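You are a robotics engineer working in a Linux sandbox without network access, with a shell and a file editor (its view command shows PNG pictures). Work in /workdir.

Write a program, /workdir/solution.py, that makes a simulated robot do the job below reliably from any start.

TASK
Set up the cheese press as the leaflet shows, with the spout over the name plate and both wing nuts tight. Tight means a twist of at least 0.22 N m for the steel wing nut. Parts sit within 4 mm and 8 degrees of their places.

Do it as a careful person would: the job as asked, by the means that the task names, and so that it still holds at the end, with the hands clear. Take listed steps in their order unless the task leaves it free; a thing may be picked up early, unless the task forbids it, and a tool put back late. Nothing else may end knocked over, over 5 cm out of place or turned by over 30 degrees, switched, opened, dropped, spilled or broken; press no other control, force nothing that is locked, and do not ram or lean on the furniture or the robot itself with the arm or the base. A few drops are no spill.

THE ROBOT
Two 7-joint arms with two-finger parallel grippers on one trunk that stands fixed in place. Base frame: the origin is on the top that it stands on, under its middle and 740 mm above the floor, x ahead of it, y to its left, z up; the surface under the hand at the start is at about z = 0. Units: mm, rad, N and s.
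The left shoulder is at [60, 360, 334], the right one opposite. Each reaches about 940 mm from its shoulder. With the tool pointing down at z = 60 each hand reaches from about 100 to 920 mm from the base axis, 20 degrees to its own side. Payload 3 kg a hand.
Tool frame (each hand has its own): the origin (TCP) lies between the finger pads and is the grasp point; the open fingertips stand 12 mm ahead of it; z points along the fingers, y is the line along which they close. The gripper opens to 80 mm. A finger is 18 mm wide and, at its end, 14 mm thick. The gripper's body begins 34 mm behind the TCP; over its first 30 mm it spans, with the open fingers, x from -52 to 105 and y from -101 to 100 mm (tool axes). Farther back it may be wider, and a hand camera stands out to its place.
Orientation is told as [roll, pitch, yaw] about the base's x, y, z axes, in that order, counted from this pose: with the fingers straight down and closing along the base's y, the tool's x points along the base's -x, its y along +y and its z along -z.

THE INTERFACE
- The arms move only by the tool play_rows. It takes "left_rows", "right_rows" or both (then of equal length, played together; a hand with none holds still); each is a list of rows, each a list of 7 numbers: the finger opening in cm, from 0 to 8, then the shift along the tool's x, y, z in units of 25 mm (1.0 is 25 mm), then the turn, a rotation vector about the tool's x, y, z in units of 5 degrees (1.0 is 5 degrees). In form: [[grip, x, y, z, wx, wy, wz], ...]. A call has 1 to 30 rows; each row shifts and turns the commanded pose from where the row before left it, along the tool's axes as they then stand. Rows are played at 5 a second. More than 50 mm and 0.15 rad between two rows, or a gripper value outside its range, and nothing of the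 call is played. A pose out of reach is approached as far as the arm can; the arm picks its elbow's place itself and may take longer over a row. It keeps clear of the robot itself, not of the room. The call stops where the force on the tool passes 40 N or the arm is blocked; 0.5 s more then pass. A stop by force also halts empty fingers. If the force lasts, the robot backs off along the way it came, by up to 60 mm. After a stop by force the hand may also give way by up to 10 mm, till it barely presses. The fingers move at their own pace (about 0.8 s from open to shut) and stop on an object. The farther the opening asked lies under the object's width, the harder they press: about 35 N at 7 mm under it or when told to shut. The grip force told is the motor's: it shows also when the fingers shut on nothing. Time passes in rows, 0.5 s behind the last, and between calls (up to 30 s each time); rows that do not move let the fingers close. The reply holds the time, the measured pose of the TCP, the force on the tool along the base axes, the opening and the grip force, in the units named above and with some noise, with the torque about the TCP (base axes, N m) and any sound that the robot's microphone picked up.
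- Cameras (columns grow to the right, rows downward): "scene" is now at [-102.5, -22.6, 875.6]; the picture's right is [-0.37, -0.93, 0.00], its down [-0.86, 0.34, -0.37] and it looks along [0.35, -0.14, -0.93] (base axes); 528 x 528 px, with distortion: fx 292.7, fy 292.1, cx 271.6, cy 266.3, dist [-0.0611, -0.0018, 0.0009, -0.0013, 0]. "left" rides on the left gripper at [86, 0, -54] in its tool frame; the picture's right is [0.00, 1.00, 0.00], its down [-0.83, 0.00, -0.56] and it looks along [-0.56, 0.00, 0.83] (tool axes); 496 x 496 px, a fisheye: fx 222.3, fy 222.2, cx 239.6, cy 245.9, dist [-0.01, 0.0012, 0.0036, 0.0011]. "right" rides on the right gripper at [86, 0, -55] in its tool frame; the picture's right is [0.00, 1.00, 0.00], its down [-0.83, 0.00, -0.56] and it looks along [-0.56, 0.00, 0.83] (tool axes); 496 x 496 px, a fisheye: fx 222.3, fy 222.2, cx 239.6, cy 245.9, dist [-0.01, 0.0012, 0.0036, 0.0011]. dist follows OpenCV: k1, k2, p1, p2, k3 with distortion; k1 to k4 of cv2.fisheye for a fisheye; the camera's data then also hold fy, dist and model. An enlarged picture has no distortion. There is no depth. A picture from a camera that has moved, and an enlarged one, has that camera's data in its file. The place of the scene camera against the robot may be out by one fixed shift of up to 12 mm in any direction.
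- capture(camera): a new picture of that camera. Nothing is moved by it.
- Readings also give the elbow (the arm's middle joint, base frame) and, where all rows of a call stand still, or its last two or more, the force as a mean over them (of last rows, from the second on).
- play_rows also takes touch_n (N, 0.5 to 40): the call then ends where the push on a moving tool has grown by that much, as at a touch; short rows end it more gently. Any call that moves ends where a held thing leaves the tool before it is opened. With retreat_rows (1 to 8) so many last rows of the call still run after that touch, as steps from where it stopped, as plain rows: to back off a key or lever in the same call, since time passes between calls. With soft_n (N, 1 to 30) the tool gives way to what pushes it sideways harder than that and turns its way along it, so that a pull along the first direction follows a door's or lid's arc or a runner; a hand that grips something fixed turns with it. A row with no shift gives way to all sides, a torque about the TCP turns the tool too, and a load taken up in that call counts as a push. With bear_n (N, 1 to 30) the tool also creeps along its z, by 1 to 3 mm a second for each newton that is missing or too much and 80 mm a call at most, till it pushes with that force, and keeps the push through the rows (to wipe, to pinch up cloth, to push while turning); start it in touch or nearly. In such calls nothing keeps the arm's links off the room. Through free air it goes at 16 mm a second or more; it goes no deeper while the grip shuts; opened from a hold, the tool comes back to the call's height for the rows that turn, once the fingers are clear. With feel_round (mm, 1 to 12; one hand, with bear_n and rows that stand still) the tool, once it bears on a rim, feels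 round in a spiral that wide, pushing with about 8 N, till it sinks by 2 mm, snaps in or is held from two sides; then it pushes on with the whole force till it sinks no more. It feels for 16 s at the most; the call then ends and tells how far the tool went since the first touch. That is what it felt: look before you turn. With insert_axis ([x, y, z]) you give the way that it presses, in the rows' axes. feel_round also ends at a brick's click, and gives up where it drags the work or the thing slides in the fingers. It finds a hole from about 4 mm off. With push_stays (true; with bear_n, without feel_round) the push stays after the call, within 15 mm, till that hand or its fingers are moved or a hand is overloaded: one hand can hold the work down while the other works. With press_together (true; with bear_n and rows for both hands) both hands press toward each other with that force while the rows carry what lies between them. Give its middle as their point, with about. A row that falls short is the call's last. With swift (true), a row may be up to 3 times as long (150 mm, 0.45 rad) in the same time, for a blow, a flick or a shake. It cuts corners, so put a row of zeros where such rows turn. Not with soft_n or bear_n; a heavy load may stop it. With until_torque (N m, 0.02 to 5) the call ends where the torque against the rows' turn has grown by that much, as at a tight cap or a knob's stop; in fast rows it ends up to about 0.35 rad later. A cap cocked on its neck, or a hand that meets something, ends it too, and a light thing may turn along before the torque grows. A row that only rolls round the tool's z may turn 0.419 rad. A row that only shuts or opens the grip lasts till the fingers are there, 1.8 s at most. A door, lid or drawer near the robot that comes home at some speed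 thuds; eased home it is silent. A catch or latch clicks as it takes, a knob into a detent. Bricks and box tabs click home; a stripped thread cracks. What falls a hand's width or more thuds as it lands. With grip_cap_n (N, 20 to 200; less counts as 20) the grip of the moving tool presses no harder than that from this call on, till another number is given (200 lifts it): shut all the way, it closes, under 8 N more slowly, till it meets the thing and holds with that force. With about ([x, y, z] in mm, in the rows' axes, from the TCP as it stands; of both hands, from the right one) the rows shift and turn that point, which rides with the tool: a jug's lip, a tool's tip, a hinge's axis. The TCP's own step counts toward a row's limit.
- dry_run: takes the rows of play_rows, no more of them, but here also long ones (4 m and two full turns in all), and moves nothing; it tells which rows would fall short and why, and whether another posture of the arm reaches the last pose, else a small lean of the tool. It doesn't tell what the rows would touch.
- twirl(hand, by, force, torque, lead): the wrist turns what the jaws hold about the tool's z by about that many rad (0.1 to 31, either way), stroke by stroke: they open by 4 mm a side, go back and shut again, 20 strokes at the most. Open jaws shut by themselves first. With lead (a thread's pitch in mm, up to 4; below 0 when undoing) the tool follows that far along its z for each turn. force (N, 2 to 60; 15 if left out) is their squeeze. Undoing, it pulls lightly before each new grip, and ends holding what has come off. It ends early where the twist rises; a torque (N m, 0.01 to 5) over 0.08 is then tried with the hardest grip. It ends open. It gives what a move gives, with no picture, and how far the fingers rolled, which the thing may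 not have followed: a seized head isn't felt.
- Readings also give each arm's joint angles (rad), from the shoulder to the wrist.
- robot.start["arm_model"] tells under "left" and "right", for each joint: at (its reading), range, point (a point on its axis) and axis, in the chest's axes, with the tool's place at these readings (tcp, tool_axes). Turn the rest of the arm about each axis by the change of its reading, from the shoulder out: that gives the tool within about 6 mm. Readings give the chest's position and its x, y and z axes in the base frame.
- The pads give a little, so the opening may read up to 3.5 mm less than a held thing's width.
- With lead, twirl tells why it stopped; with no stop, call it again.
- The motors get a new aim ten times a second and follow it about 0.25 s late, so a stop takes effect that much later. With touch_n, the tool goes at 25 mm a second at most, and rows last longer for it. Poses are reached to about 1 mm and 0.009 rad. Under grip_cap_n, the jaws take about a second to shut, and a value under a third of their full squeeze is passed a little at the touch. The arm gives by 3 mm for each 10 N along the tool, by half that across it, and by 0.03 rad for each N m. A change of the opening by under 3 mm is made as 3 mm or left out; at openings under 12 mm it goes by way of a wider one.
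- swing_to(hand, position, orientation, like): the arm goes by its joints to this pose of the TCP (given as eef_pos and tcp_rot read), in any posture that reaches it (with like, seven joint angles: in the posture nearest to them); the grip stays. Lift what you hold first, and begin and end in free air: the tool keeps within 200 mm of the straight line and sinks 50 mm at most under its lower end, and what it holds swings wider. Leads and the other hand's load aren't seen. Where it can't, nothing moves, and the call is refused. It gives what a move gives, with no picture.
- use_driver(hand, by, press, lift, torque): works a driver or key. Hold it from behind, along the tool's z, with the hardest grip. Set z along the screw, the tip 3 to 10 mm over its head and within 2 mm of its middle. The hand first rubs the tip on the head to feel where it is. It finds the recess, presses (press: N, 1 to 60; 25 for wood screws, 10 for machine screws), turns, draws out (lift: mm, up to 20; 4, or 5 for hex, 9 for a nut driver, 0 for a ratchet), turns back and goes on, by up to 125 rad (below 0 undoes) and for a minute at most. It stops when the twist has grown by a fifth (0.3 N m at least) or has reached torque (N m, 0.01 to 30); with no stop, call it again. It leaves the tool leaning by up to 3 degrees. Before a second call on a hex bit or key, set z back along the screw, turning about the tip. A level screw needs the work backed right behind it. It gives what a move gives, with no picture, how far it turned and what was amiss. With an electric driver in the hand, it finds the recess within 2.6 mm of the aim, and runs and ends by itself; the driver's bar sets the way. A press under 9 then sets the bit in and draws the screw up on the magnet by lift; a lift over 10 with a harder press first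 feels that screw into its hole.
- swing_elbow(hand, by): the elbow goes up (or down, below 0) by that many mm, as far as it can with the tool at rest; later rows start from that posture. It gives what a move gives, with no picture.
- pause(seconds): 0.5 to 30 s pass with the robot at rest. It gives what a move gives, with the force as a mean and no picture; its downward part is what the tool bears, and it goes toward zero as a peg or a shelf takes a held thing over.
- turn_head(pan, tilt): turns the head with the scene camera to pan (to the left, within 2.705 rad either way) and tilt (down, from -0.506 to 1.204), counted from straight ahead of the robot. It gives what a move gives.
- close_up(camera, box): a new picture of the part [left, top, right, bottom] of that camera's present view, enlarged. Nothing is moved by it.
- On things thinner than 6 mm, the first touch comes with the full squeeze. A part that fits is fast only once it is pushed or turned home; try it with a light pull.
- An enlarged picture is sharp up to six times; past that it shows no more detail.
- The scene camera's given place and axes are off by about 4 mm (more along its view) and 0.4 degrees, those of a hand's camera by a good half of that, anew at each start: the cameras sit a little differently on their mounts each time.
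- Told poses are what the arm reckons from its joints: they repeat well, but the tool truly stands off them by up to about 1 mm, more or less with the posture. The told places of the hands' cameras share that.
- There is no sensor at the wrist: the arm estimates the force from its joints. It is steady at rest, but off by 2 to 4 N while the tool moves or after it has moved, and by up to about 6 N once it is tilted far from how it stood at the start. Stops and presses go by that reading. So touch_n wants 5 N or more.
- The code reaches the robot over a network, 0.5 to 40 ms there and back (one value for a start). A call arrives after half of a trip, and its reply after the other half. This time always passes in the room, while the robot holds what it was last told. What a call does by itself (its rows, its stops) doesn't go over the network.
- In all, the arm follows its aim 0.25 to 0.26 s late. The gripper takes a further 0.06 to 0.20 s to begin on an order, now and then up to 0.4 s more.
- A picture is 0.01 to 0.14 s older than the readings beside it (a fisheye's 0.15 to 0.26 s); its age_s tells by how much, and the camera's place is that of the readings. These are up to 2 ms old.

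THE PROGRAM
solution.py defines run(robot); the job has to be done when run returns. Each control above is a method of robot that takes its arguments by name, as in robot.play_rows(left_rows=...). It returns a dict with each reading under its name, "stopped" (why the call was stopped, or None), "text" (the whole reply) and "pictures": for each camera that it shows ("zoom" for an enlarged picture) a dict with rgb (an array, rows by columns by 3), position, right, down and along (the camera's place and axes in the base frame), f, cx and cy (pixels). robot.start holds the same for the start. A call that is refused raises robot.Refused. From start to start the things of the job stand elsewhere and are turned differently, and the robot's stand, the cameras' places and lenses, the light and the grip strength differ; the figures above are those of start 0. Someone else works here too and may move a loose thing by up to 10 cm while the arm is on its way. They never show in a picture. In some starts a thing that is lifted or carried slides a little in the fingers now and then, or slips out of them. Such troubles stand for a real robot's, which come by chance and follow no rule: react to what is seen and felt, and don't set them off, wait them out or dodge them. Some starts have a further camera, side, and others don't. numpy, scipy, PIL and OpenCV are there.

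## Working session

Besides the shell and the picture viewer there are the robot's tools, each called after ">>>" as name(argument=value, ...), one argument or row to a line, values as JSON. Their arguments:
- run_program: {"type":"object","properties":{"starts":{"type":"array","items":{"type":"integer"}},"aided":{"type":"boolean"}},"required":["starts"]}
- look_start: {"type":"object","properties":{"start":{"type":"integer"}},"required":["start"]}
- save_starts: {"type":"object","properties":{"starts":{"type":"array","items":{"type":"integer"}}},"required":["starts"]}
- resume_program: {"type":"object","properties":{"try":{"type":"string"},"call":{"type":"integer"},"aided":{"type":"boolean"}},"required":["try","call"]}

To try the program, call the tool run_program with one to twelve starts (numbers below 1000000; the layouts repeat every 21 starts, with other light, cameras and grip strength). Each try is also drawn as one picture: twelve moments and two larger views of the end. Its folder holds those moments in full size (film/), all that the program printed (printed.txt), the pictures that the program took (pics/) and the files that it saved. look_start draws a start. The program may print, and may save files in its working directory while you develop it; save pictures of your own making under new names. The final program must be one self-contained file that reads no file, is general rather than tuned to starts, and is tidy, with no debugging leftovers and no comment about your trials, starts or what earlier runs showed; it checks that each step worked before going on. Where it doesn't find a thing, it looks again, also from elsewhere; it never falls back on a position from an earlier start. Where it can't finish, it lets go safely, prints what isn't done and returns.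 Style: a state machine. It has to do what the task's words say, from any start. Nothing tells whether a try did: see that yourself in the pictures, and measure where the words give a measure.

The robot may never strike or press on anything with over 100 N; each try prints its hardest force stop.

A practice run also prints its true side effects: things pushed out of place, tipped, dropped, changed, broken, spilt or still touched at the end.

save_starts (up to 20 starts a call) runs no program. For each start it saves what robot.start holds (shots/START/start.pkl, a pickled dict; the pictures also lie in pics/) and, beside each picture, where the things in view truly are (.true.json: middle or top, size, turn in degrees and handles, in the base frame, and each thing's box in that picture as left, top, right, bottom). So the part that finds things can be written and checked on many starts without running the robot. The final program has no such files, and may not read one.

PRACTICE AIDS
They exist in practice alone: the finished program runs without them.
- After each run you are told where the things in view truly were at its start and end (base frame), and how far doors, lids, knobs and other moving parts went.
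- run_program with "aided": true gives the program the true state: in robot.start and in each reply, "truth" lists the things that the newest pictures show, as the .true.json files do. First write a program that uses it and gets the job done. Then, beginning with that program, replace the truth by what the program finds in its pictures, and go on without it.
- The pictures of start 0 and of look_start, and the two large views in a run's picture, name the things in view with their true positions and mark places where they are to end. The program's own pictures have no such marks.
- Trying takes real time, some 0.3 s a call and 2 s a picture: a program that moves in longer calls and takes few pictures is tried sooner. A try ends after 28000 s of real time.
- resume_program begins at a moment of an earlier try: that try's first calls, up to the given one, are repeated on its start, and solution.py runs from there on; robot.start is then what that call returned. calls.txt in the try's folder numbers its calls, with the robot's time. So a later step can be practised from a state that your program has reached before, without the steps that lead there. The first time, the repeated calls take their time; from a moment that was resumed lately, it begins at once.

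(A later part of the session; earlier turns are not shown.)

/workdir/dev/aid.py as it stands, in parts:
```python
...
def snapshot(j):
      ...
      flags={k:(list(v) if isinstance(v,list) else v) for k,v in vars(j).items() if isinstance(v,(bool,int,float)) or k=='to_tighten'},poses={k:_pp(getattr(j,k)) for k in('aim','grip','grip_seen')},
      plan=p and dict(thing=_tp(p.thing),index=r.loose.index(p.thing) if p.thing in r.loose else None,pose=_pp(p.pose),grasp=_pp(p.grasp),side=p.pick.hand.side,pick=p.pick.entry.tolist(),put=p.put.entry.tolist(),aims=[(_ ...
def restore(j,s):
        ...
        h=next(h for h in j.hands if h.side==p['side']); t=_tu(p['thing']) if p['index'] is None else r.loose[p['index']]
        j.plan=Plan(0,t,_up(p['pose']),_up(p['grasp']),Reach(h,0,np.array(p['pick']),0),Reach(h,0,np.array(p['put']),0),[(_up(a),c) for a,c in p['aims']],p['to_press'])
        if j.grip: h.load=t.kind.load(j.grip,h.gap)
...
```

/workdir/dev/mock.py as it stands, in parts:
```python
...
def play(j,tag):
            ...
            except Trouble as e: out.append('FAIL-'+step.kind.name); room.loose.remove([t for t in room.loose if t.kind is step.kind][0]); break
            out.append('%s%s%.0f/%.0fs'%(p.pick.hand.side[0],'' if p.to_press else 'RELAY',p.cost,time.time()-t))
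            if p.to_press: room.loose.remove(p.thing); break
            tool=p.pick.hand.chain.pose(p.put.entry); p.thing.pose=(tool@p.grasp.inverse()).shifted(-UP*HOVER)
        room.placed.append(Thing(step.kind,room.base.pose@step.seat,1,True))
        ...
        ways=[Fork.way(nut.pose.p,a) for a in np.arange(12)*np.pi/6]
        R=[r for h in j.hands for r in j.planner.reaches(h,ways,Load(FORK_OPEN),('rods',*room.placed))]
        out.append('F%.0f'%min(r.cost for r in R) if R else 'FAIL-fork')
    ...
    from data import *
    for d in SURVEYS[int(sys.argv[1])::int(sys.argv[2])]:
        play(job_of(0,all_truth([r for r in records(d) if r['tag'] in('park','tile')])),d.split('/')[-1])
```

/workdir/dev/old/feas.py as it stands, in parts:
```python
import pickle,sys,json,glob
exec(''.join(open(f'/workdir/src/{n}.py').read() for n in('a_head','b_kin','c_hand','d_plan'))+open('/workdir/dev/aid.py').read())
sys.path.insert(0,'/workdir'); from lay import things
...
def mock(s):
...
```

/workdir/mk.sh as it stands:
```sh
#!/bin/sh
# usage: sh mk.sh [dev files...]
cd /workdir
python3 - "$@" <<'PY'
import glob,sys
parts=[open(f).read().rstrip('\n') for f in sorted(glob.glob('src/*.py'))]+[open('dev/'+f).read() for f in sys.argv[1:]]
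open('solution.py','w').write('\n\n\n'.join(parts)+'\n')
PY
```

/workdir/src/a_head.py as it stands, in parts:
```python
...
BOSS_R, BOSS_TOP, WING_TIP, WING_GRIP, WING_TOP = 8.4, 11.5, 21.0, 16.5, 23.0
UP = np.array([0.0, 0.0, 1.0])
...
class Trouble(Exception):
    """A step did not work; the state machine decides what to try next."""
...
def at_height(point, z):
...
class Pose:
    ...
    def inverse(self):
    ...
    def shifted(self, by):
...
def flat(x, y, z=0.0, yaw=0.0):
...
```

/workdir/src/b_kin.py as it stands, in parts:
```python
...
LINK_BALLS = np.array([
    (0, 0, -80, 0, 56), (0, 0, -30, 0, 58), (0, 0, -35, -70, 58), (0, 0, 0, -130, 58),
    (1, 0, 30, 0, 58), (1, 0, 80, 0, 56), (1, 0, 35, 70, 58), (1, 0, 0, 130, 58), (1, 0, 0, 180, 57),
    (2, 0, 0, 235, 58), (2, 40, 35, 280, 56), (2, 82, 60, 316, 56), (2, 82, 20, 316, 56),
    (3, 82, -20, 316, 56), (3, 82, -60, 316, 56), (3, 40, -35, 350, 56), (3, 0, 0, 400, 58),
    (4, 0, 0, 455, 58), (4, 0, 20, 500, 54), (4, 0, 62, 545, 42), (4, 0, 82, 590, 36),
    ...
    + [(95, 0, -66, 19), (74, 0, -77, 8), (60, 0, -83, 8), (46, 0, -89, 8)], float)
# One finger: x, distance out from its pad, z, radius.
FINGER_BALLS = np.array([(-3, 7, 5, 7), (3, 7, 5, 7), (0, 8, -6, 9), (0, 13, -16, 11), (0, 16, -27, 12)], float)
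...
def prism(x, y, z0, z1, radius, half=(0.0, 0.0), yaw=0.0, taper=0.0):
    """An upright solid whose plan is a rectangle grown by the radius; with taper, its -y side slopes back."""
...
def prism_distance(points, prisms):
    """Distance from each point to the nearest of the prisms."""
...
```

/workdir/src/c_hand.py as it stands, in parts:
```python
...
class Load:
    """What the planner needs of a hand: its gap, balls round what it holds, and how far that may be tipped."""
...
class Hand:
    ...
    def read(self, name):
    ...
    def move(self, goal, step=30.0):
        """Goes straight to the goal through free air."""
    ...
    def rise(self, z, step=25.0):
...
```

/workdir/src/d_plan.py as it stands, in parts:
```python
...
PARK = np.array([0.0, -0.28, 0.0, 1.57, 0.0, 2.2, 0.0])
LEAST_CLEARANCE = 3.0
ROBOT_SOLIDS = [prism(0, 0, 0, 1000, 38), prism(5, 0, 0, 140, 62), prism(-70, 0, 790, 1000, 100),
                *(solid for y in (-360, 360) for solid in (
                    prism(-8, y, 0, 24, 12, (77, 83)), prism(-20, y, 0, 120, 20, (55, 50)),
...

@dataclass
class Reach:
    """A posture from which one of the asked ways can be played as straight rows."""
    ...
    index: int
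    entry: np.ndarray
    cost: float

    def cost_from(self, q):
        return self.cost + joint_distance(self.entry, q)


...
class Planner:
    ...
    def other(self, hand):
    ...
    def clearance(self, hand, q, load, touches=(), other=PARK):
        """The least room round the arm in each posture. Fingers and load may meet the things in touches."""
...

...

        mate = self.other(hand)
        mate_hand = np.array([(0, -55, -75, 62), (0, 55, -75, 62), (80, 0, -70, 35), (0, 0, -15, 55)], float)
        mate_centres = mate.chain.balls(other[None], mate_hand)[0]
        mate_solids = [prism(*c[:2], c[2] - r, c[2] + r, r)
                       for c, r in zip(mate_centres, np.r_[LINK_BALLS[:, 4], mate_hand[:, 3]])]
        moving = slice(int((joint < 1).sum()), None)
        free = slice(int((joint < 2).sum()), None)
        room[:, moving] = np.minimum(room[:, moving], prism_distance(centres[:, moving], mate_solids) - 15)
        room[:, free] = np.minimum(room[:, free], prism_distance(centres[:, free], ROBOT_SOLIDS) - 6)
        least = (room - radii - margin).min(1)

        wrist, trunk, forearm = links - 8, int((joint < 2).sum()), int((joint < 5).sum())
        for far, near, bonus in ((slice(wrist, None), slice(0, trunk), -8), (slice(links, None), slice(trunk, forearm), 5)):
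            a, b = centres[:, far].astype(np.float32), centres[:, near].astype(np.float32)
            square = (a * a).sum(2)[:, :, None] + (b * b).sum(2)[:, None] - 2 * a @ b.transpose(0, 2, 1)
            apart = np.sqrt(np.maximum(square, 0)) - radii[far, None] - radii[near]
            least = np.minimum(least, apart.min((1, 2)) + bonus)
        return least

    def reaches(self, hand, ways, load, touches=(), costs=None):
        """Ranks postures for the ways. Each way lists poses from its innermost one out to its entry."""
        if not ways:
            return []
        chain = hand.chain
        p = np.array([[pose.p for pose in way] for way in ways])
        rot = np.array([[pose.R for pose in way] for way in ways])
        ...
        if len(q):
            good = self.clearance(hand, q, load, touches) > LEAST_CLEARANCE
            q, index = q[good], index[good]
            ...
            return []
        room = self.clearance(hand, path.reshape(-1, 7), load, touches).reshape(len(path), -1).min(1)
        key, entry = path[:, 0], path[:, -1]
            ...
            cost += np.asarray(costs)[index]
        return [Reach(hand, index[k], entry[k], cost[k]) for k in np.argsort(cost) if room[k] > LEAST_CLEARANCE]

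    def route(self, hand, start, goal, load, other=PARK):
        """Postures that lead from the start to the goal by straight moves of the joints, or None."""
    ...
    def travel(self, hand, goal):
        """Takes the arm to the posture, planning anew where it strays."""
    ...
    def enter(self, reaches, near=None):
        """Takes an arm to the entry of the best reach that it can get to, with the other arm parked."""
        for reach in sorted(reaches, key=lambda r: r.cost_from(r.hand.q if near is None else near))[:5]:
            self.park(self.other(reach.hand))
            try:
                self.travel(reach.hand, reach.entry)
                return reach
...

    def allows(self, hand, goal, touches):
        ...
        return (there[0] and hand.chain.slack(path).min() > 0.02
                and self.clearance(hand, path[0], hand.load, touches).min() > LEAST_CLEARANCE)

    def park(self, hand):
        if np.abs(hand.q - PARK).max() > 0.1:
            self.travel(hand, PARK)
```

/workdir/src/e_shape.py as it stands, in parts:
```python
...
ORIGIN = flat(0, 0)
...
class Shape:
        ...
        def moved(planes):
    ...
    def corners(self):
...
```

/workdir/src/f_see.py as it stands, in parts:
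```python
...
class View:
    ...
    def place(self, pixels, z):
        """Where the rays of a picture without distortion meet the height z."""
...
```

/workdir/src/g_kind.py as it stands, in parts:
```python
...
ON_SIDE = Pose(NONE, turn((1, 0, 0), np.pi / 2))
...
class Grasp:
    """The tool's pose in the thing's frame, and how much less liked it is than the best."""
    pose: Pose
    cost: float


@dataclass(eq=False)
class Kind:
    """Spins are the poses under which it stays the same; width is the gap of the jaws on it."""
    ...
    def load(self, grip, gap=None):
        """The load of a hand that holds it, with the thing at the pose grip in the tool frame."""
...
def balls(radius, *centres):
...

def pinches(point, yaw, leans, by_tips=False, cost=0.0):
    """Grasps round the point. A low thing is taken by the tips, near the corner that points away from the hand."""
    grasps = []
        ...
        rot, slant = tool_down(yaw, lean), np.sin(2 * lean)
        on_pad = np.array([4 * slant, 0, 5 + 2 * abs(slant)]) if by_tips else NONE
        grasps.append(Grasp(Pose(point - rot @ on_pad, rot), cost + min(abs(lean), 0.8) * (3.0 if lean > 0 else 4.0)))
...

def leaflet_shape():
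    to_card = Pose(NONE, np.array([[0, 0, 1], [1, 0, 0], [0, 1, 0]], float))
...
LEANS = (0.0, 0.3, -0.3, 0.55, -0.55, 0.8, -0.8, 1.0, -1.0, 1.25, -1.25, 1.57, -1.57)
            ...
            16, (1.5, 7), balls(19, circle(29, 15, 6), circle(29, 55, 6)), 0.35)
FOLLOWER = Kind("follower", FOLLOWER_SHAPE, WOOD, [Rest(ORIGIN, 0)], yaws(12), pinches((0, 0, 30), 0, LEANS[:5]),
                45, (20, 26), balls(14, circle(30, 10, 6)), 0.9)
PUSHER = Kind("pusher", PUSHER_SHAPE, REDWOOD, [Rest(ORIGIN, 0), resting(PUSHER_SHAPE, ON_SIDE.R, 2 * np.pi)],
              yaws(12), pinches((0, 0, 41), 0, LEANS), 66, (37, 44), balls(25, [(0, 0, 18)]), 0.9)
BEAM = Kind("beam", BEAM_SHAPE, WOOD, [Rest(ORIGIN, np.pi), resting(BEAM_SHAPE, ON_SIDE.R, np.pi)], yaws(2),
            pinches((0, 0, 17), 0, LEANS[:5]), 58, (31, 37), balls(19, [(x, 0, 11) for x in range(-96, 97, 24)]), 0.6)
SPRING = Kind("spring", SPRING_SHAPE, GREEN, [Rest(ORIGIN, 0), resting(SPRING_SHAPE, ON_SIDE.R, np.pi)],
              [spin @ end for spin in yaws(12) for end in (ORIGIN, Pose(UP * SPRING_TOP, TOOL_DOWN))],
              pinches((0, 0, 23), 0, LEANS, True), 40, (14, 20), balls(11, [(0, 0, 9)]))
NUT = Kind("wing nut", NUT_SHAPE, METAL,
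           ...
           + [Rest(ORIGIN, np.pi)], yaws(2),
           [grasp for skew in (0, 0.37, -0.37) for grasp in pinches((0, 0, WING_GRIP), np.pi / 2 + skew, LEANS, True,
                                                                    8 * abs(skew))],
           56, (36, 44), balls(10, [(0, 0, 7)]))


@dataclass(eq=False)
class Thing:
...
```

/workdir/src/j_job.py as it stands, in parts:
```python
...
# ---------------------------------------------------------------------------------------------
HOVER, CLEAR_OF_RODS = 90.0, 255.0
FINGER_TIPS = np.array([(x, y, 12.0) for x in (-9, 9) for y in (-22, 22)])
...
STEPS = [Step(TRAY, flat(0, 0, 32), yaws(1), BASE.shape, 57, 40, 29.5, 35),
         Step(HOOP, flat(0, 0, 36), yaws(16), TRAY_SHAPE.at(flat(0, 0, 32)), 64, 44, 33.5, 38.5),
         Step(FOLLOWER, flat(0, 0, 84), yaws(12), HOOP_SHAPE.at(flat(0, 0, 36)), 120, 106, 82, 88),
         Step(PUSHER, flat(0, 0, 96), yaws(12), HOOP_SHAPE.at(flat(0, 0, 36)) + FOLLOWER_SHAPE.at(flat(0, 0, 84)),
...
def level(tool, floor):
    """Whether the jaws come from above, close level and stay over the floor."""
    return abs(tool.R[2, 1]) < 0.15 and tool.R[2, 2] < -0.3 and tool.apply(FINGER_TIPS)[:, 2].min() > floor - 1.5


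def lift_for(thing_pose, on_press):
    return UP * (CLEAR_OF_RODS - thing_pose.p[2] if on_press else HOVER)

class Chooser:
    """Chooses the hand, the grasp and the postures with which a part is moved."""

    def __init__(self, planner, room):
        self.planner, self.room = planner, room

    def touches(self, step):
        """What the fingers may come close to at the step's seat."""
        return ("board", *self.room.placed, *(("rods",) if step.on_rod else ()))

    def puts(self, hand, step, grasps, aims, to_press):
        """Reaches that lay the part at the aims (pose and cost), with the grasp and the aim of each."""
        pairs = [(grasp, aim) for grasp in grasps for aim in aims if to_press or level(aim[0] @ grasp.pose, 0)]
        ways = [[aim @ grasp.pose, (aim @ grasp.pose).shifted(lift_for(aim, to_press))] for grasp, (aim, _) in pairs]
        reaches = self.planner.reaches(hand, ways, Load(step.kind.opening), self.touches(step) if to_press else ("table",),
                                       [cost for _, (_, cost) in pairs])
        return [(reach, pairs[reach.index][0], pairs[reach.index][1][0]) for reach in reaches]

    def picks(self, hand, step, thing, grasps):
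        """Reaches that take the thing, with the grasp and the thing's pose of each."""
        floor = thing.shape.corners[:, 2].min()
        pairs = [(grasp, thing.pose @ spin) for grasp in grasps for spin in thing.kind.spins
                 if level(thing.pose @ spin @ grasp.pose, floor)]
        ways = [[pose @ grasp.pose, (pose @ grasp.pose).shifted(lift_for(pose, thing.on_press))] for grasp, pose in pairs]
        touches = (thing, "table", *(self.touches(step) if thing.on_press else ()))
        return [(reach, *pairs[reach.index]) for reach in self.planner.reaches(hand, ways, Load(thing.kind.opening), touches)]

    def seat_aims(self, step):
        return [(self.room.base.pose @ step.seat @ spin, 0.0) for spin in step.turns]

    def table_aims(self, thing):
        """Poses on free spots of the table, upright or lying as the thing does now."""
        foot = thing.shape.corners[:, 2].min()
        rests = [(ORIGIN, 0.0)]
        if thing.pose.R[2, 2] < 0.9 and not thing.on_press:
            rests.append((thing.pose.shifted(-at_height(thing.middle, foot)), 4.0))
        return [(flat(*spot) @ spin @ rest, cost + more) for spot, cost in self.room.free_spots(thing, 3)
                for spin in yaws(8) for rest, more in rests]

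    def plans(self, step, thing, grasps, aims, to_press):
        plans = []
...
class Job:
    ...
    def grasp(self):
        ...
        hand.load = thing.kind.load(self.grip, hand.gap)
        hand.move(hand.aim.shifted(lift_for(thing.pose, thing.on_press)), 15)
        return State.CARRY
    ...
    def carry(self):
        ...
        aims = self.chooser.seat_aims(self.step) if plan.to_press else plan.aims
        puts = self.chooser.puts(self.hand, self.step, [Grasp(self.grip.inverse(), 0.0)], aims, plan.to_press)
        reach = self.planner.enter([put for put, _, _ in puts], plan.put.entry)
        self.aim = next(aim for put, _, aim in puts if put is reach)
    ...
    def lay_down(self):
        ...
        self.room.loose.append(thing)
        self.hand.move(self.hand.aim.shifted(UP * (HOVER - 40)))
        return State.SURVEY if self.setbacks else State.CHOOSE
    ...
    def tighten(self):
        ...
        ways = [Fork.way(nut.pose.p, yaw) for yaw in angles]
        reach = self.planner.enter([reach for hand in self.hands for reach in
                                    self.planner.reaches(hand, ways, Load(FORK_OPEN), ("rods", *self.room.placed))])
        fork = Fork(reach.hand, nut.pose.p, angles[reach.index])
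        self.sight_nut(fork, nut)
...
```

```bash
cd /workdir; python3 - <<'EOF'
def sub(f,a,b,n=1):
    s=open(f).read(); assert s.count(a)>=1,(f,a); open(f,'w').write(s.replace(a,b,n))
f='src/d_plan.py'
sub(f,'''LEAST_CLEARANCE = 3.0
ROBOT_SOLIDS = [prism(0, 0, 0, 1000, 38), prism(5, 0, 0, 140, 62), prism(-70, 0, 790, 1000, 100),
''','''# Postures of the idle arm: parked, or raised with its shoulder turned out of the way.
IDLE = [PARK, *(np.array([yaw, -0.3, 0.0, 1.0, 0.0, 1.6, 0.0]) for yaw in (1.1, -1.1))]
LEAST_CLEARANCE = 3.0
# The mast with its foot, bracket and head, and the feet of the arms.
ROBOT_SOLIDS = [prism(0, 0, 0, 90, 50), prism(-22, 0, 70, 112, 8, (86, 18)), prism(-90, 0, 790, 1000, 100),
                *(prism(-0.22 * (z - 90), 0, z, z + 60, 21) for z in range(100, 400, 60)),
                prism(-130, 0, 400, 800, 25, (50, 0)),
''')
sub(f,'''    entry: np.ndarray
    cost: float
''','''    entry: np.ndarray
    idle: np.ndarray
    cost: float
''')
sub(f,'''        mate = self.other(hand)
        mate_hand = np.array([(0, -55, -75, 62), (0, 55, -75, 62), (80, 0, -70, 35), (0, 0, -15, 55)], float)
        mate_centres = mate.chain.balls(other[None], mate_hand)[0]
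        mate_solids = [prism(*c[:2], c[2] - r, c[2] + r, r)
                       for c, r in zip(mate_centres, np.r_[LINK_BALLS[:, 4], mate_hand[:, 3]])]
        moving = slice(int((joint < 1).sum()), None)
        free = slice(int((joint < 2).sum()), None)
        room[:, moving] = np.minimum(room[:, moving], prism_distance(centres[:, moving], mate_solids) - 15)
        room[:, free] = np.minimum(room[:, free], prism_distance(centres[:, free], ROBOT_SOLIDS) - 6)
        least = (room - radii - margin).min(1)

        wrist, trunk, forearm = links - 8, int((joint < 2).sum()), int((joint < 5).sum())
        for far, near, bonus in ((slice(wrist, None), slice(0, trunk), -8), (slice(links, None), slice(trunk, forearm), 5)):
            a, b = centres[:, far].astype(np.float32), centres[:, near].astype(np.float32)
            square = (a * a).sum(2)[:, :, None] + (b * b).sum(2)[:, None] - 2 * a @ b.transpose(0, 2, 1)
            apart = np.sqrt(np.maximum(square, 0)) - radii[far, None] - radii[near]
            least = np.minimum(least, apart.min((1, 2)) + bonus)
        return least
''','''        wrist, trunk, forearm = links - 8, int((joint < 2).sum()), int((joint < 5).sum())
        room[:, trunk:] = np.minimum(room[:, trunk:], prism_distance(centres[:, trunk:], ROBOT_SOLIDS) - 6)
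        least = (room - radii - margin).min(1)

        def apart(own, others, their_radii):
            a, b = centres[:, own].astype(np.float32), others.astype(np.float32)
            square = (a * a).sum(2)[:, :, None] + (b * b).sum(2)[:, None] - 2 * a @ b.transpose(0, 2, 1)
            return (np.sqrt(np.maximum(square, 0)) - their_radii.astype(np.float32)).min(2) - radii[own]

        mate = self.other(hand).chain.balls(other[None], WHOLE_HAND)
        return np.min([least, (apart(slice(None), mate, np.r_[LINK_BALLS[:, 4], WHOLE_HAND[:, 3]]) - margin).min(1) - 10,
                       apart(slice(wrist, None), centres[:, :trunk], radii[:trunk]).min(1) - 8,
                       apart(slice(links, None), centres[:, trunk:forearm], radii[trunk:forearm]).min(1) + 5], 0)
''')
sub('src/b_kin.py','''# One finger:''','''WHOLE_HAND = np.array([(0, -55, -75, 62), (0, 55, -75, 62), (80, 0, -70, 35), (0, 0, -15, 55)], float)
# One finger:''')
sub(f,'def reaches(self, hand, ways, load, touches=(), costs=None):','def reaches(self, hand, ways, load, touches=(), costs=None, idle=PARK):')
sub(f,'good = self.clearance(hand, q, load, touches) > LEAST','good = self.clearance(hand, q, load, touches, idle) > LEAST')
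sub(f,'path.reshape(-1, 7), load, touches)','path.reshape(-1, 7), load, touches, idle)')
sub(f,'Reach(hand, index[k], entry[k], cost[k])','Reach(hand, index[k], entry[k], idle, cost[k])')
sub(f,'''with the other arm parked."""''','''with the other arm out of the way."""''')
sub(f,'''            self.park(self.other(reach.hand))
            try:
                self.travel(reach.hand''','''            try:
                self.park(self.other(reach.hand), reach.idle)
                self.travel(reach.hand''')
sub(f,'''    def park(self, hand):
        if np.abs(hand.q - PARK).max() > 0.1:
            self.travel(hand, PARK)''','''    def park(self, hand, posture=PARK):
        if np.abs(hand.q - posture).max() > 0.1:
            self.travel(hand, posture)''')
sub(f,'self.clearance(hand, path[0], hand.load, touches).min()','self.clearance(hand, path[0], hand.load, touches, self.other(hand).q).min()')
f='src/g_kind.py'
sub(f,'''    """The tool's pose in the thing's frame, and how much less liked it is than the best."""
    pose: Pose
    cost: float''','''    """The tool's pose in the thing's frame, and how much less liked it is than the best."""
    pose: Pose
    cost: float
    seats: bool = True''')
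sub(f,'''def leaflet_shape''','''def spare(grasps, rest=ORIGIN):
    """Grasps, given for the thing in that rest, that only serve to bring it out of a cramped place."""
    return [Grasp(rest.inverse() @ grasp.pose, grasp.cost + 1, False) for grasp in grasps]


def leaflet_shape''')
sub(f,'''yaws(16),
''','''yaws(24),
''')
sub(f,'''yaws(12), pinches((0, 0, 30), 0, LEANS[:5]),
                45,''','''yaws(24),
                pinches((0, 0, 30), 0, LEANS[:5]) + spare(pinches((0, 0, 30), 0, LEANS[5:8])), 45,''')
sub(f,'yaws(12), pinches((0, 0, 41)','yaws(24), pinches((0, 0, 41)')
sub(f,'''            pinches((0, 0, 17), 0, LEANS[:5]), 58,''','''            [grasp for x in (0, -45, 45) for grasp in pinches((x, 0, 17), 0, LEANS[:5], cost=abs(x) / 18)]
            + spare(grasp for x in (-80, -40, 0, 40, 80) for grasp in pinches((x, 0, 17), 0, LEANS[:7], cost=abs(x) / 30)),
            58,''')
sub(f,'for spin in yaws(12) for end','for spin in yaws(24) for end')
sub(f,'''8 * abs(skew))],
           56, (36, 44),''','''8 * abs(skew))]
           + spare((grasp for yaw in np.radians([0, -18, 18, 90, 76, 104])
                    for grasp in pinches((0, -WING_GRIP if np.sin(yaw) > 0.5 else -9, 0), yaw, LEANS[:7], True, 1)), ON_SIDE),
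           56, (11, 44),''')
f='src/j_job.py'
s=open(f).read()
a=s.index('def lift_for'); b=s.index('# ----',a)
s=s[:a]+'''class Chooser:
    """Chooses the hand, the grasp and the postures with which a part is moved."""

    def __init__(self, planner, room):
        self.planner, self.room = planner, room

    def touches(self, step):
        """What the fingers may come close to at the step's seat."""
        return ("board", *self.room.placed, *(("rods",) if step.on_rod else ()))

    def puts(self, hand, step, grasps, aims, to_press, idle):
        """Reaches that lay the part at the aims (pose and cost), with the grasp and the aim of each."""
        pairs = [(grasp, aim, cost) for grasp in grasps for aim, cost in aims if to_press or level(aim @ grasp.pose, 0)]
        ways = [[aim @ grasp.pose, (aim @ grasp.pose).shifted(UP * (CLEAR_OF_RODS - aim.p[2] if to_press else HOVERS[0]))]
                for grasp, aim, _ in pairs]
        reaches = self.planner.reaches(hand, ways, Load(step.kind.opening), self.touches(step) if to_press else ("table",),
                                       [cost for *_, cost in pairs], idle)
        return [(reach, *pairs[reach.index][:2]) for reach in reaches]

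    def picks(self, hand, step, thing, grasps, idle):
        """Reaches that take the thing, with the grasp and the thing's pose of each; from less high if need be."""
        floor = thing.shape.corners[:, 2].min()
        pairs = [(grasp, thing.pose @ spin) for grasp in grasps for spin in thing.kind.spins
                 if level(thing.pose @ spin @ grasp.pose, floor)]
        touches = (thing, "table", *(self.touches(step) if thing.on_press else ()))
        for lift in (CLEAR_OF_RODS - floor,) if thing.on_press else HOVERS:
            ways = [[pose @ grasp.pose, (pose @ grasp.pose).shifted(UP * lift)] for grasp, pose in pairs]
            reaches = self.planner.reaches(hand, ways, Load(thing.kind.opening), touches,
                                           [2.0 * (lift < HOVERS[0])] * len(ways), idle)
            if reaches:
                break
        return [(reach, *pairs[reach.index]) for reach in reaches]

    def seat_aims(self, step):
        return [(self.room.base.pose @ step.seat @ spin, 0.0) for spin in step.turns]

    def table_aims(self, thing):
        """Poses on free spots of the table, upright or lying as the thing does now."""
        foot = thing.shape.corners[:, 2].min()
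        rests = [(ORIGIN, 0.0)]
        if thing.pose.R[2, 2] < 0.9 and not thing.on_press:
            rests.append((thing.pose.shifted(-at_height(thing.middle, foot)), 2.0))
        return [(flat(*spot) @ spin @ rest, cost + more) for spot, cost in self.room.free_spots(thing, 3)
                for spin in yaws(8) for rest, more in rests]

    def plans(self, step, thing, grasps, to_press, idle):
        plans, aims = [], self.seat_aims(step) if to_press else self.table_aims(thing)
        for hand in self.planner.hands:
            picks = self.picks(hand, step, thing, grasps, idle)
            usable = list(dict.fromkeys(grasp for _, grasp, _ in picks))[:None if to_press else 6]
            puts = self.puts(hand, step, usable, aims, to_press, idle)
            for grasp in usable:
                own = [put for put, taken, _ in puts if taken is grasp][:40]
                for pick, _, pose in [entry for entry in picks if entry[1] is grasp][:12] if own else ():
                    put = min(own, key=lambda reach: reach.cost_from(pick.entry))
                    cost = grasp.cost + pick.cost_from(hand.q) + put.cost_from(pick.entry)
                    plans.append(Plan(cost, thing, pose, grasp.pose, pick, put, aims, to_press))
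        return plans

    def passable(self, plan):
        """Whether the other arm gets out of the way, and this one has a way to the thing and one with it."""
        planner, hand, idle = self.planner, plan.pick.hand, plan.pick.idle
        mate = planner.other(hand)
        if not (planner.route(mate, mate.q, idle, mate.load, hand.q) and planner.route(hand, hand.q, plan.pick.entry, Load(80.0), idle)):
            return False
        own = planner.solids.pop(plan.thing)
        way = planner.route(hand, plan.pick.entry, plan.put.entry, plan.thing.kind.load(plan.grasp.inverse()), idle)
        planner.solids[plan.thing] = own
        return way is not None

    def best(self, step, things, to_press, idle, whim):
        """The best plan that is passable. Awkward grasps are only weighed if the easy ones give nothing good."""
        plans, least = [], -1.0
        for most in (0.1, 1.3, 2.5, np.inf):
            grasps = [grasp for grasp in step.kind.grasps if least < grasp.cost <= most and (grasp.seats or not to_press)]
            plans += [plan for thing in things if grasps for plan in self.plans(step, thing, grasps, to_press, idle)]
            if min((plan.cost for plan in plans), default=np.inf) < most + 4:
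                break
            least = most
        plans.sort(key=lambda plan: plan.cost + whim * self.planner.random.random())
        return next((plan for plan in plans[:8] if self.passable(plan)), None)

    def choose(self, step, whim):
        """A plan straight to the seat or, failing that, to a better place on the table."""
        things = [thing for thing in self.room.loose if thing.kind is step.kind]
        things = [thing for thing in things if thing.on_press] or things
        for to_press in (True, False):
            for idle in IDLE:
                if plan := self.best(step, things, to_press, idle, whim):
                    return plan
        raise Trouble(f"no arm can move the {step.kind.name}")


'''+s[b:]
open(f,'w').write(s)
sub(f,'HOVER, CLEAR_OF_RODS = 90.0, 255.0','HOVERS, CLEAR_OF_RODS = (90.0, 50.0), 255.0')
sub('src/g_kind.py','@dataclass\nclass Grasp','@dataclass(eq=False)\nclass Grasp')
sub(f,'''        hand.move(hand.aim.shifted(lift_for(thing.pose, thing.on_press)), 15)''','''        hand.rise(hand.chain.pose(self.plan.pick.entry).p[2], 15)''')
sub(f,'aims, plan.to_press)\n        reach = self','aims, plan.to_press,\n                                 plan.pick.idle)\n        reach = self')
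sub(f,'UP * (HOVER - 40)','UP * (HOVERS[0] - 40)')
sub(f,'''        reach = self.planner.enter([reach for hand in self.hands for reach in
                                    self.planner.reaches(hand, ways, Load(FORK_OPEN), ("rods", *self.room.placed))])
''','''        reach = self.planner.enter([reach for idle in IDLE for hand in self.hands for reach in self.planner.reaches(
            hand, ways, Load(FORK_OPEN), ("rods", *self.room.placed), [5.0 * (idle is not PARK)] * len(ways), idle)])
''')
sub('dev/mock.py',"R=[r for h in j.hands for r in j.planner.reaches(h,ways,Load(FORK_OPEN),('rods',*room.placed))]","R=[r for i in IDLE for h in j.hands for r in j.planner.reaches(h,ways,Load(FORK_OPEN),('rods',*room.placed),[5.*(i is not PARK)]*12,i)]")
sub('dev/mock.py',"-UP*HOVER)","-UP*90)")
sub('dev/mock.py',"'' if p.to_press else 'RELAY',","('' if p.to_press else 'RELAY')+('' if p.pick.idle is PARK else '*'),")
sub('dev/mock.py',"for d in SURVEYS[int","for d in list({int(d.split('start')[-1])%21:d for d in SURVEYS}.values())[int")
sub('dev/aid.py',"Reach(h,0,np.array(p['pick']),0),Reach(h,0,np.array(p['put']),0)","Reach(h,0,np.array(p['pick']),np.array(p['idle']),0),Reach(h,0,np.array(p['put']),np.array(p['idle']),0)")
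sub('dev/aid.py',"pick=p.pick.entry.tolist(),","pick=p.pick.entry.tolist(),idle=p.pick.idle.tolist(),")
EOF
export OMP_NUM_THREADS=1 OPENBLAS_NUM_THREADS=1; (timeout 500 python3 dev/mock.py 0 2 > /tmp/m0.txt 2>&1 & timeout 500 python3 dev/mock.py 1 2 > /tmp/m1.txt 2>&1; wait); cat /tmp/m0.txt /tmp/m1.txt
```

```text
030_start43 [245.  74.] r5/2s r1/1s l9/1s r1/0s l5/1s l3/2s l4/1s l3/2s l6/1s F1 F1
030_start45 [366. 195.] r4/2s r1/1s r1/1s l3/1s l4/0s r4/1s r3/1s rRELAY7/5s l4/2s lRELAY7/2s l4/2s F1 F1
030_start48 [482. 424.] lRELAY11/6s l2/2s l1/1s l1/0s l1/0s l4/1s r3/2s l5/2s l4/2s l3/1s F1 F1
030_start52 [ 363. -135.] r4/1s l1/1s l7/1s l1/0s r12/1s r3/0s r4/1s r4/3s r4/0s F1 F1
030_start54 [373. 246.] l11/1s r1/1s r2/0s l4/0s l4/0s l3/1s r3/1s l3/2s r10/0s F1 F1
030_start57 [387. 276.] l6/1s l1/2s r1/0s r3/1s r5/1s l4/3s r6/2s l3/2s r6/1s F1 F2
029_start40 [219.  22.] l3/3s r1/1s l7/1s r1/0s l5/1s r3/1s l3/0s r4/2s l5/1s F1 F1
030_start29 [ 284. -100.] r5/2s l1/1s r9/1s l1/1s r5/0s l4/2s l5/1s r4/0s r16/3s F1 F1
030_start35 [336. 162.] l4/1s r1/1s r1/1s l2/0s l7/1s l4/2s l4/0s l3/1s l4/2s F1 F1
030_start39 [ 234. -178.] l2/2s l1/1s r14/2s l2/0s l8/1s r4/3s l4/1s r3/3s r5/2s F6 F1
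028_start23 [323. -91.] r2/1s l1/1s r1/0s l1/0s r5/0s r5/2s l5/3s l4/1s r6/2s F1 F1
028_start25 [ 325. -199.] l3/2s l1/1s r9/1s l1/0s r11/1s r4/1s r3/1s r4/3s r13/2s F1 F1
029_start28 [372.  57.] l3/1s r2/1s l1/0s r1/0s r4/0s l3/1s l4/2s l3/1s l3/2s F1 F1
029_start32 [198. -12.] r3/2s l1/1s r8/1s l1/1s l4/0s r3/0s l4/1s l8/2s lRELAY6/2s l4/0s F1 F3
029_start34 [286. -72.] l2/2s l3/2s r1/0s l1/0s r10/1s r4/2s r9/1s r4/3s l8/1s F1 F1
029_start37 [350. 180.] l6/1s r1/1s l2/0s l3/0s r17/1s r3/1s r3/0s l3/2s l4/2s F1 F1
030_start26 [368. 265.] l7/1s r1/1s r1/0s l3/0s l7/1s l3/2s r3/1s l3/0s l11/1s F3 F1
030_start30 [ 351. -224.] r4/2s r3/1s r3/0s l1/0s r5/0s r4/1s r4/2s r6/2s r8/4s F1 F1
030_start38 [380. 171.] l3/1s r1/1s l1/0s r1/1s r9/1s r3/1s l3/0s l3/2s l5/1s F1 F1
```

```bash
cd /workdir; python3 - <<'EOF'
def sub(f,a,b,n=1):
    s=open(f).read(); assert s.count(a)>=1,(f,a); open(f,'w').write(s.replace(a,b,n))
f='src/g_kind.py'
sub(f,'''def pinches(point, yaw, leans, by_tips=False, cost=0.0):
    """Grasps round the point. A low thing is taken by the tips, near the corner that points away from the hand."""''','''def pinches(point, yaw, leans, by_tips=0, cost=0.0):
    """Grasps round the point. A low thing is taken by the tips' lower corner, as it lies (1) or as it stands (-1)."""''')
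sub(f,'np.array([4 * slant, 0,','np.array([4 * slant * by_tips, 0,')
sub(f,'0, LEANS, True), 40','0, LEANS, 1), 40')
sub(f,'LEANS, True,\n','LEANS, 1,\n')
sub(f,'LEANS[:7], True, 1)','LEANS[:7], -1, 1)')
sub('src/j_job.py','> floor - 1.5','> floor + 0.3')
EOF
sh mk.sh aid.py; python3 -c "import solution"
```

```text
(no output)
```

>>> run_program(
  starts=[0,28,35,40],
  aided=true,
)

```text
start 0: the program ran to its end; ended at 415 s after 427 calls; force stops 0; side effects: none; picture: runs/031_start0/film.png
truly, at the start (base frame, mm): press base middle [311.0, -94.0, 110.0], turned -93.0 degrees; drip tray middle [141.0, 159.0, 10.0], turned -54.0 degrees; curd hoop middle [522.0, -27.0, 38.0], turned 119.0 degrees; follower disc middle [173.0, -608.0, 18.0], turned -178.0 degrees; pusher block middle [327.0, 158.0, 26.0], turned -165.0 degrees; press beam middle [407.0, -448.0, 11.0], turned 57.0 degrees; press spring middle [288.0, -387.0, 16.0], turned 48.0 degrees; press spring middle [215.0, -255.0, 16.0], turned 158.0 degrees; steel wing nut middle [142.0, -194.0, 9.0], turned -22.0 degrees; steel wing nut middle [261.0, -504.0, 9.0], turned 119.0 degrees; cheese press leaflet middle [653.0, -365.0, 133.0], turned -91.0 degrees; canning jar middle [690.0, 280.0, 84.0], turned -76.0 degrees; canning jar middle [620.0, -730.0, 63.0], turned -104.0 degrees; canning jar middle [680.0, 400.0, 63.0], turned -90.0 degrees
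truly, at the end (base frame, mm): press base middle [311.0, -94.0, 110.0], turned -93.0 degrees; drip tray middle [297.0, -92.0, 42.0], turned -93.0 degrees; curd hoop middle [310.0, -94.0, 74.0], turned 97.0 degrees; follower disc middle [310.0, -94.0, 101.0], turned 175.0 degrees; press beam middle [310.0, -95.0, 159.0], turned 86.0 degrees; press spring middle [315.0, -6.0, 186.0], turned 80.0 degrees; press spring middle [215.0, -255.0, 16.0], turned 158.0 degrees; steel wing nut middle [142.0, -194.0, 9.0], turned -22.0 degrees; steel wing nut middle [261.0, -504.0, 9.0], turned 119.0 degrees
approach: the follower is not where it was seen
grasp: the left arm fell short of its aim
recover: the left arm fell short of its aim
recover: the left arm fell short of its aim
recover: the left arm fell short of its aim
recover: the left arm fell short of its aim
recover: the left arm fell short of its aim
recover: the left arm fell short of its aim
recover: the left arm fell short of its aim
recover: the left arm fell short of its aim
recover: the left arm fell short of its aim
give up: the left arm fell short of its aim
Not done: the spring is not in place; the wing nut is not in place; the wing nut is not in place; the wing nuts are not known to be tight

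start 28: the program ran to its end; ended at 975 s after 919 calls; force stops 0; side effects: none; picture: runs/031_start28/film.png
truly, at the start (base frame, mm): press base middle [372.0, 57.0, 110.0], turned -101.0 degrees; drip tray middle [488.0, 326.0, 10.0], turned -3.0 degrees; curd hoop middle [156.0, 8.0, 38.0], turned -175.0 degrees; follower disc middle [352.0, -332.0, 18.0], turned 178.0 degrees; pusher block middle [196.0, 112.0, 26.0], turned -167.0 degrees; press beam middle [439.0, -213.0, 11.0], turned 90.0 degrees; press spring middle [68.0, -104.0, 16.0], turned 14.0 degrees; press spring middle [351.0, -233.0, 16.0], turned 72.0 degrees; steel wing nut middle [256.0, -179.0, 9.0], turned 43.0 degrees; steel wing nut middle [318.0, -180.0, 9.0], turned -104.0 degrees; cheese press leaflet middle [617.0, -192.0, 133.0], turned -87.0 degrees; canning jar middle [620.0, -530.0, 63.0], turned -104.0 degrees; canning jar middle [690.0, 480.0, 84.0], turned -76.0 degrees
truly, at the end (base frame, mm): press base middle [372.0, 57.0, 110.0], turned -101.0 degrees; drip tray middle [359.0, 58.0, 42.0], turned -97.0 degrees; curd hoop middle [374.0, 57.0, 73.0], turned 157.0 degrees; follower disc middle [373.0, 56.0, 101.0], turned -178.0 degrees; pusher block middle [374.0, 56.0, 122.0], turned 158.0 degrees; press beam middle [372.0, 57.0, 160.0], turned 79.0 degrees; press spring middle [355.0, -29.0, 193.0], turned 28.0 degrees; press spring middle [389.0, 144.0, 182.0], turned 110.0 degrees; steel wing nut middle [355.0, -30.0, 221.0], turned 168.0 degrees; steel wing nut middle [389.0, 143.0, 210.0], turned -26.0 degrees
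tighten: the right arm was stopped: stopped in row 2 (right hand): the held thing left the tool; the commanded pose is now the measured one
tighten: the wing nut is not seen on its rod
tighten: the wing nut is not seen on its rod
tighten: the wing nut is not seen on its rod
tighten: the wing nut is not seen on its rod
tighten: the wing nut is not seen on its rod
tighten: the wing nut is not seen on its rod
tighten: the wing nut is not seen on its rod
tighten: the wing nut is not seen on its rod
tighten: the wing nut is not seen on its rod
Not done: the wing nuts are not known to be tight

start 35: the program ran to its end; ended at 934 s after 811 calls; force stops 0; side effects: none; picture: runs/031_start35/film.png
truly, at the start (base frame, mm): press base middle [336.0, 162.0, 110.0], turned -104.0 degrees; drip tray middle [248.0, 457.0, 10.0], turned -70.0 degrees; curd hoop middle [138.0, 176.0, 38.0], turned -57.0 degrees; follower disc middle [405.0, -261.0, 18.0], turned -117.0 degrees; pusher block middle [441.0, 474.0, 26.0], turned -58.0 degrees; press beam middle [290.0, -133.0, 11.0], turned -91.0 degrees; press spring middle [176.0, -208.0, 16.0], turned -32.0 degrees; press spring middle [236.0, -209.0, 16.0], turned 45.0 degrees; steel wing nut middle [224.0, -112.0, 9.0], turned -97.0 degrees; steel wing nut middle [413.0, -63.0, 9.0], turned 137.0 degrees; cheese press leaflet middle [616.0, -44.0, 133.0], turned -93.0 degrees; canning jar middle [690.0, 580.0, 84.0], turned -76.0 degrees; canning jar middle [680.0, 700.0, 63.0], turned -90.0 degrees; canning jar middle [540.0, 780.0, 63.0], turned -104.0 degrees
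truly, at the end (base frame, mm): press base middle [336.0, 162.0, 110.0], turned -104.0 degrees; drip tray middle [320.0, 166.0, 42.0], turned -104.0 degrees; curd hoop middle [334.0, 163.0, 73.0], turned -66.0 degrees; follower disc middle [333.0, 162.0, 101.0], turned -121.0 degrees; pusher block middle [333.0, 162.0, 122.0], turned -107.0 degrees; press beam middle [336.0, 162.0, 160.0], turned -104.0 degrees; press spring middle [314.0, 77.0, 193.0], turned 14.0 degrees; press spring middle [357.0, 248.0, 182.0], turned 49.0 degrees; steel wing nut middle [358.0, 248.0, 210.0], turned 30.0 degrees; steel wing nut middle [314.0, 77.0, 221.0], turned -104.0 degrees
tighten: the right arm was stopped: stopped in row 2 (right hand): the held thing left the tool; the commanded pose is now the measured one
tighten: the wing nut is not seen on its rod
survey: the right arm was stopped: stopped (right hand): the arm was blocked (hand on something outside); the commanded pose is now the measured one
survey: the right arm was stopped: stopped (right hand): the arm was blocked; the commanded pose is now the measured one
survey: the right arm was stopped: stopped (right hand): the arm was blocked; the commanded pose is now the measured one
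survey: the right arm was stopped: stopped (right hand): the arm was blocked; the commanded pose is now the measured one
tighten: the wing nut is not seen on its rod
tighten: the wing nut is not seen on its rod
tighten: the wing nut is not seen on its rod
tighten: the wing nut is not seen on its rod
Not done: the wing nuts are not known to be tight

start 40: the program ran to its end; ended at 178 s after 160 calls; force stops 0; side effects: none; picture: runs/031_start40/film.png
truly, at the start (base frame, mm): press base middle [219.0, 22.0, 110.0], turned 17.0 degrees; drip tray middle [432.0, 278.0, 10.0], turned -146.0 degrees; curd hoop middle [385.0, -202.0, 38.0], turned -166.0 degrees; follower disc middle [98.0, -191.0, 18.0], turned -43.0 degrees; pusher block middle [442.0, -1.0, 26.0], turned 99.0 degrees; press beam middle [256.0, -300.0, 11.0], turned -99.0 degrees; press spring middle [328.0, -343.0, 16.0], turned 100.0 degrees; press spring middle [484.0, -297.0, 16.0], turned 86.0 degrees; steel wing nut middle [480.0, -169.0, 9.0], turned 6.0 degrees; steel wing nut middle [334.0, -458.0, 9.0], turned -145.0 degrees; cheese press leaflet middle [621.0, -299.0, 133.0], turned -91.0 degrees; canning jar middle [620.0, -630.0, 63.0], turned -104.0 degrees
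truly, at the end (base frame, mm): press base middle [219.0, 22.0, 110.0], turned 17.0 degrees; drip tray middle [222.0, 9.0, 42.0], turned 18.0 degrees; curd hoop middle [217.0, 24.0, 74.0], turned -132.0 degrees; follower disc middle [98.0, -191.0, 18.0], turned -43.0 degrees; pusher block middle [442.0, -1.0, 26.0], turned 99.0 degrees; press beam middle [256.0, -300.0, 11.0], turned -99.0 degrees; press spring middle [328.0, -343.0, 16.0], turned 100.0 degrees; steel wing nut middle [480.0, -169.0, 9.0], turned 6.0 degrees; steel wing nut middle [334.0, -458.0, 9.0], turned -145.0 degrees
grasp: the left arm fell short of its aim
recover: the left arm fell short of its aim
recover: the left arm fell short of its aim
recover: the left arm fell short of its aim
recover: the left arm fell short of its aim
recover: the left arm fell short of its aim
recover: the left arm fell short of its aim
recover: the left arm fell short of its aim
recover: the left arm fell short of its aim
recover: the left arm fell short of its aim
give up: the left arm fell short of its aim
Not done: the follower is not in place; the pusher is not in place; the beam is not in place; the spring is not in place; the spring is not in place; the wing nut is not in place; the wing nut is not in place; the wing nuts are not known to be tight
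```

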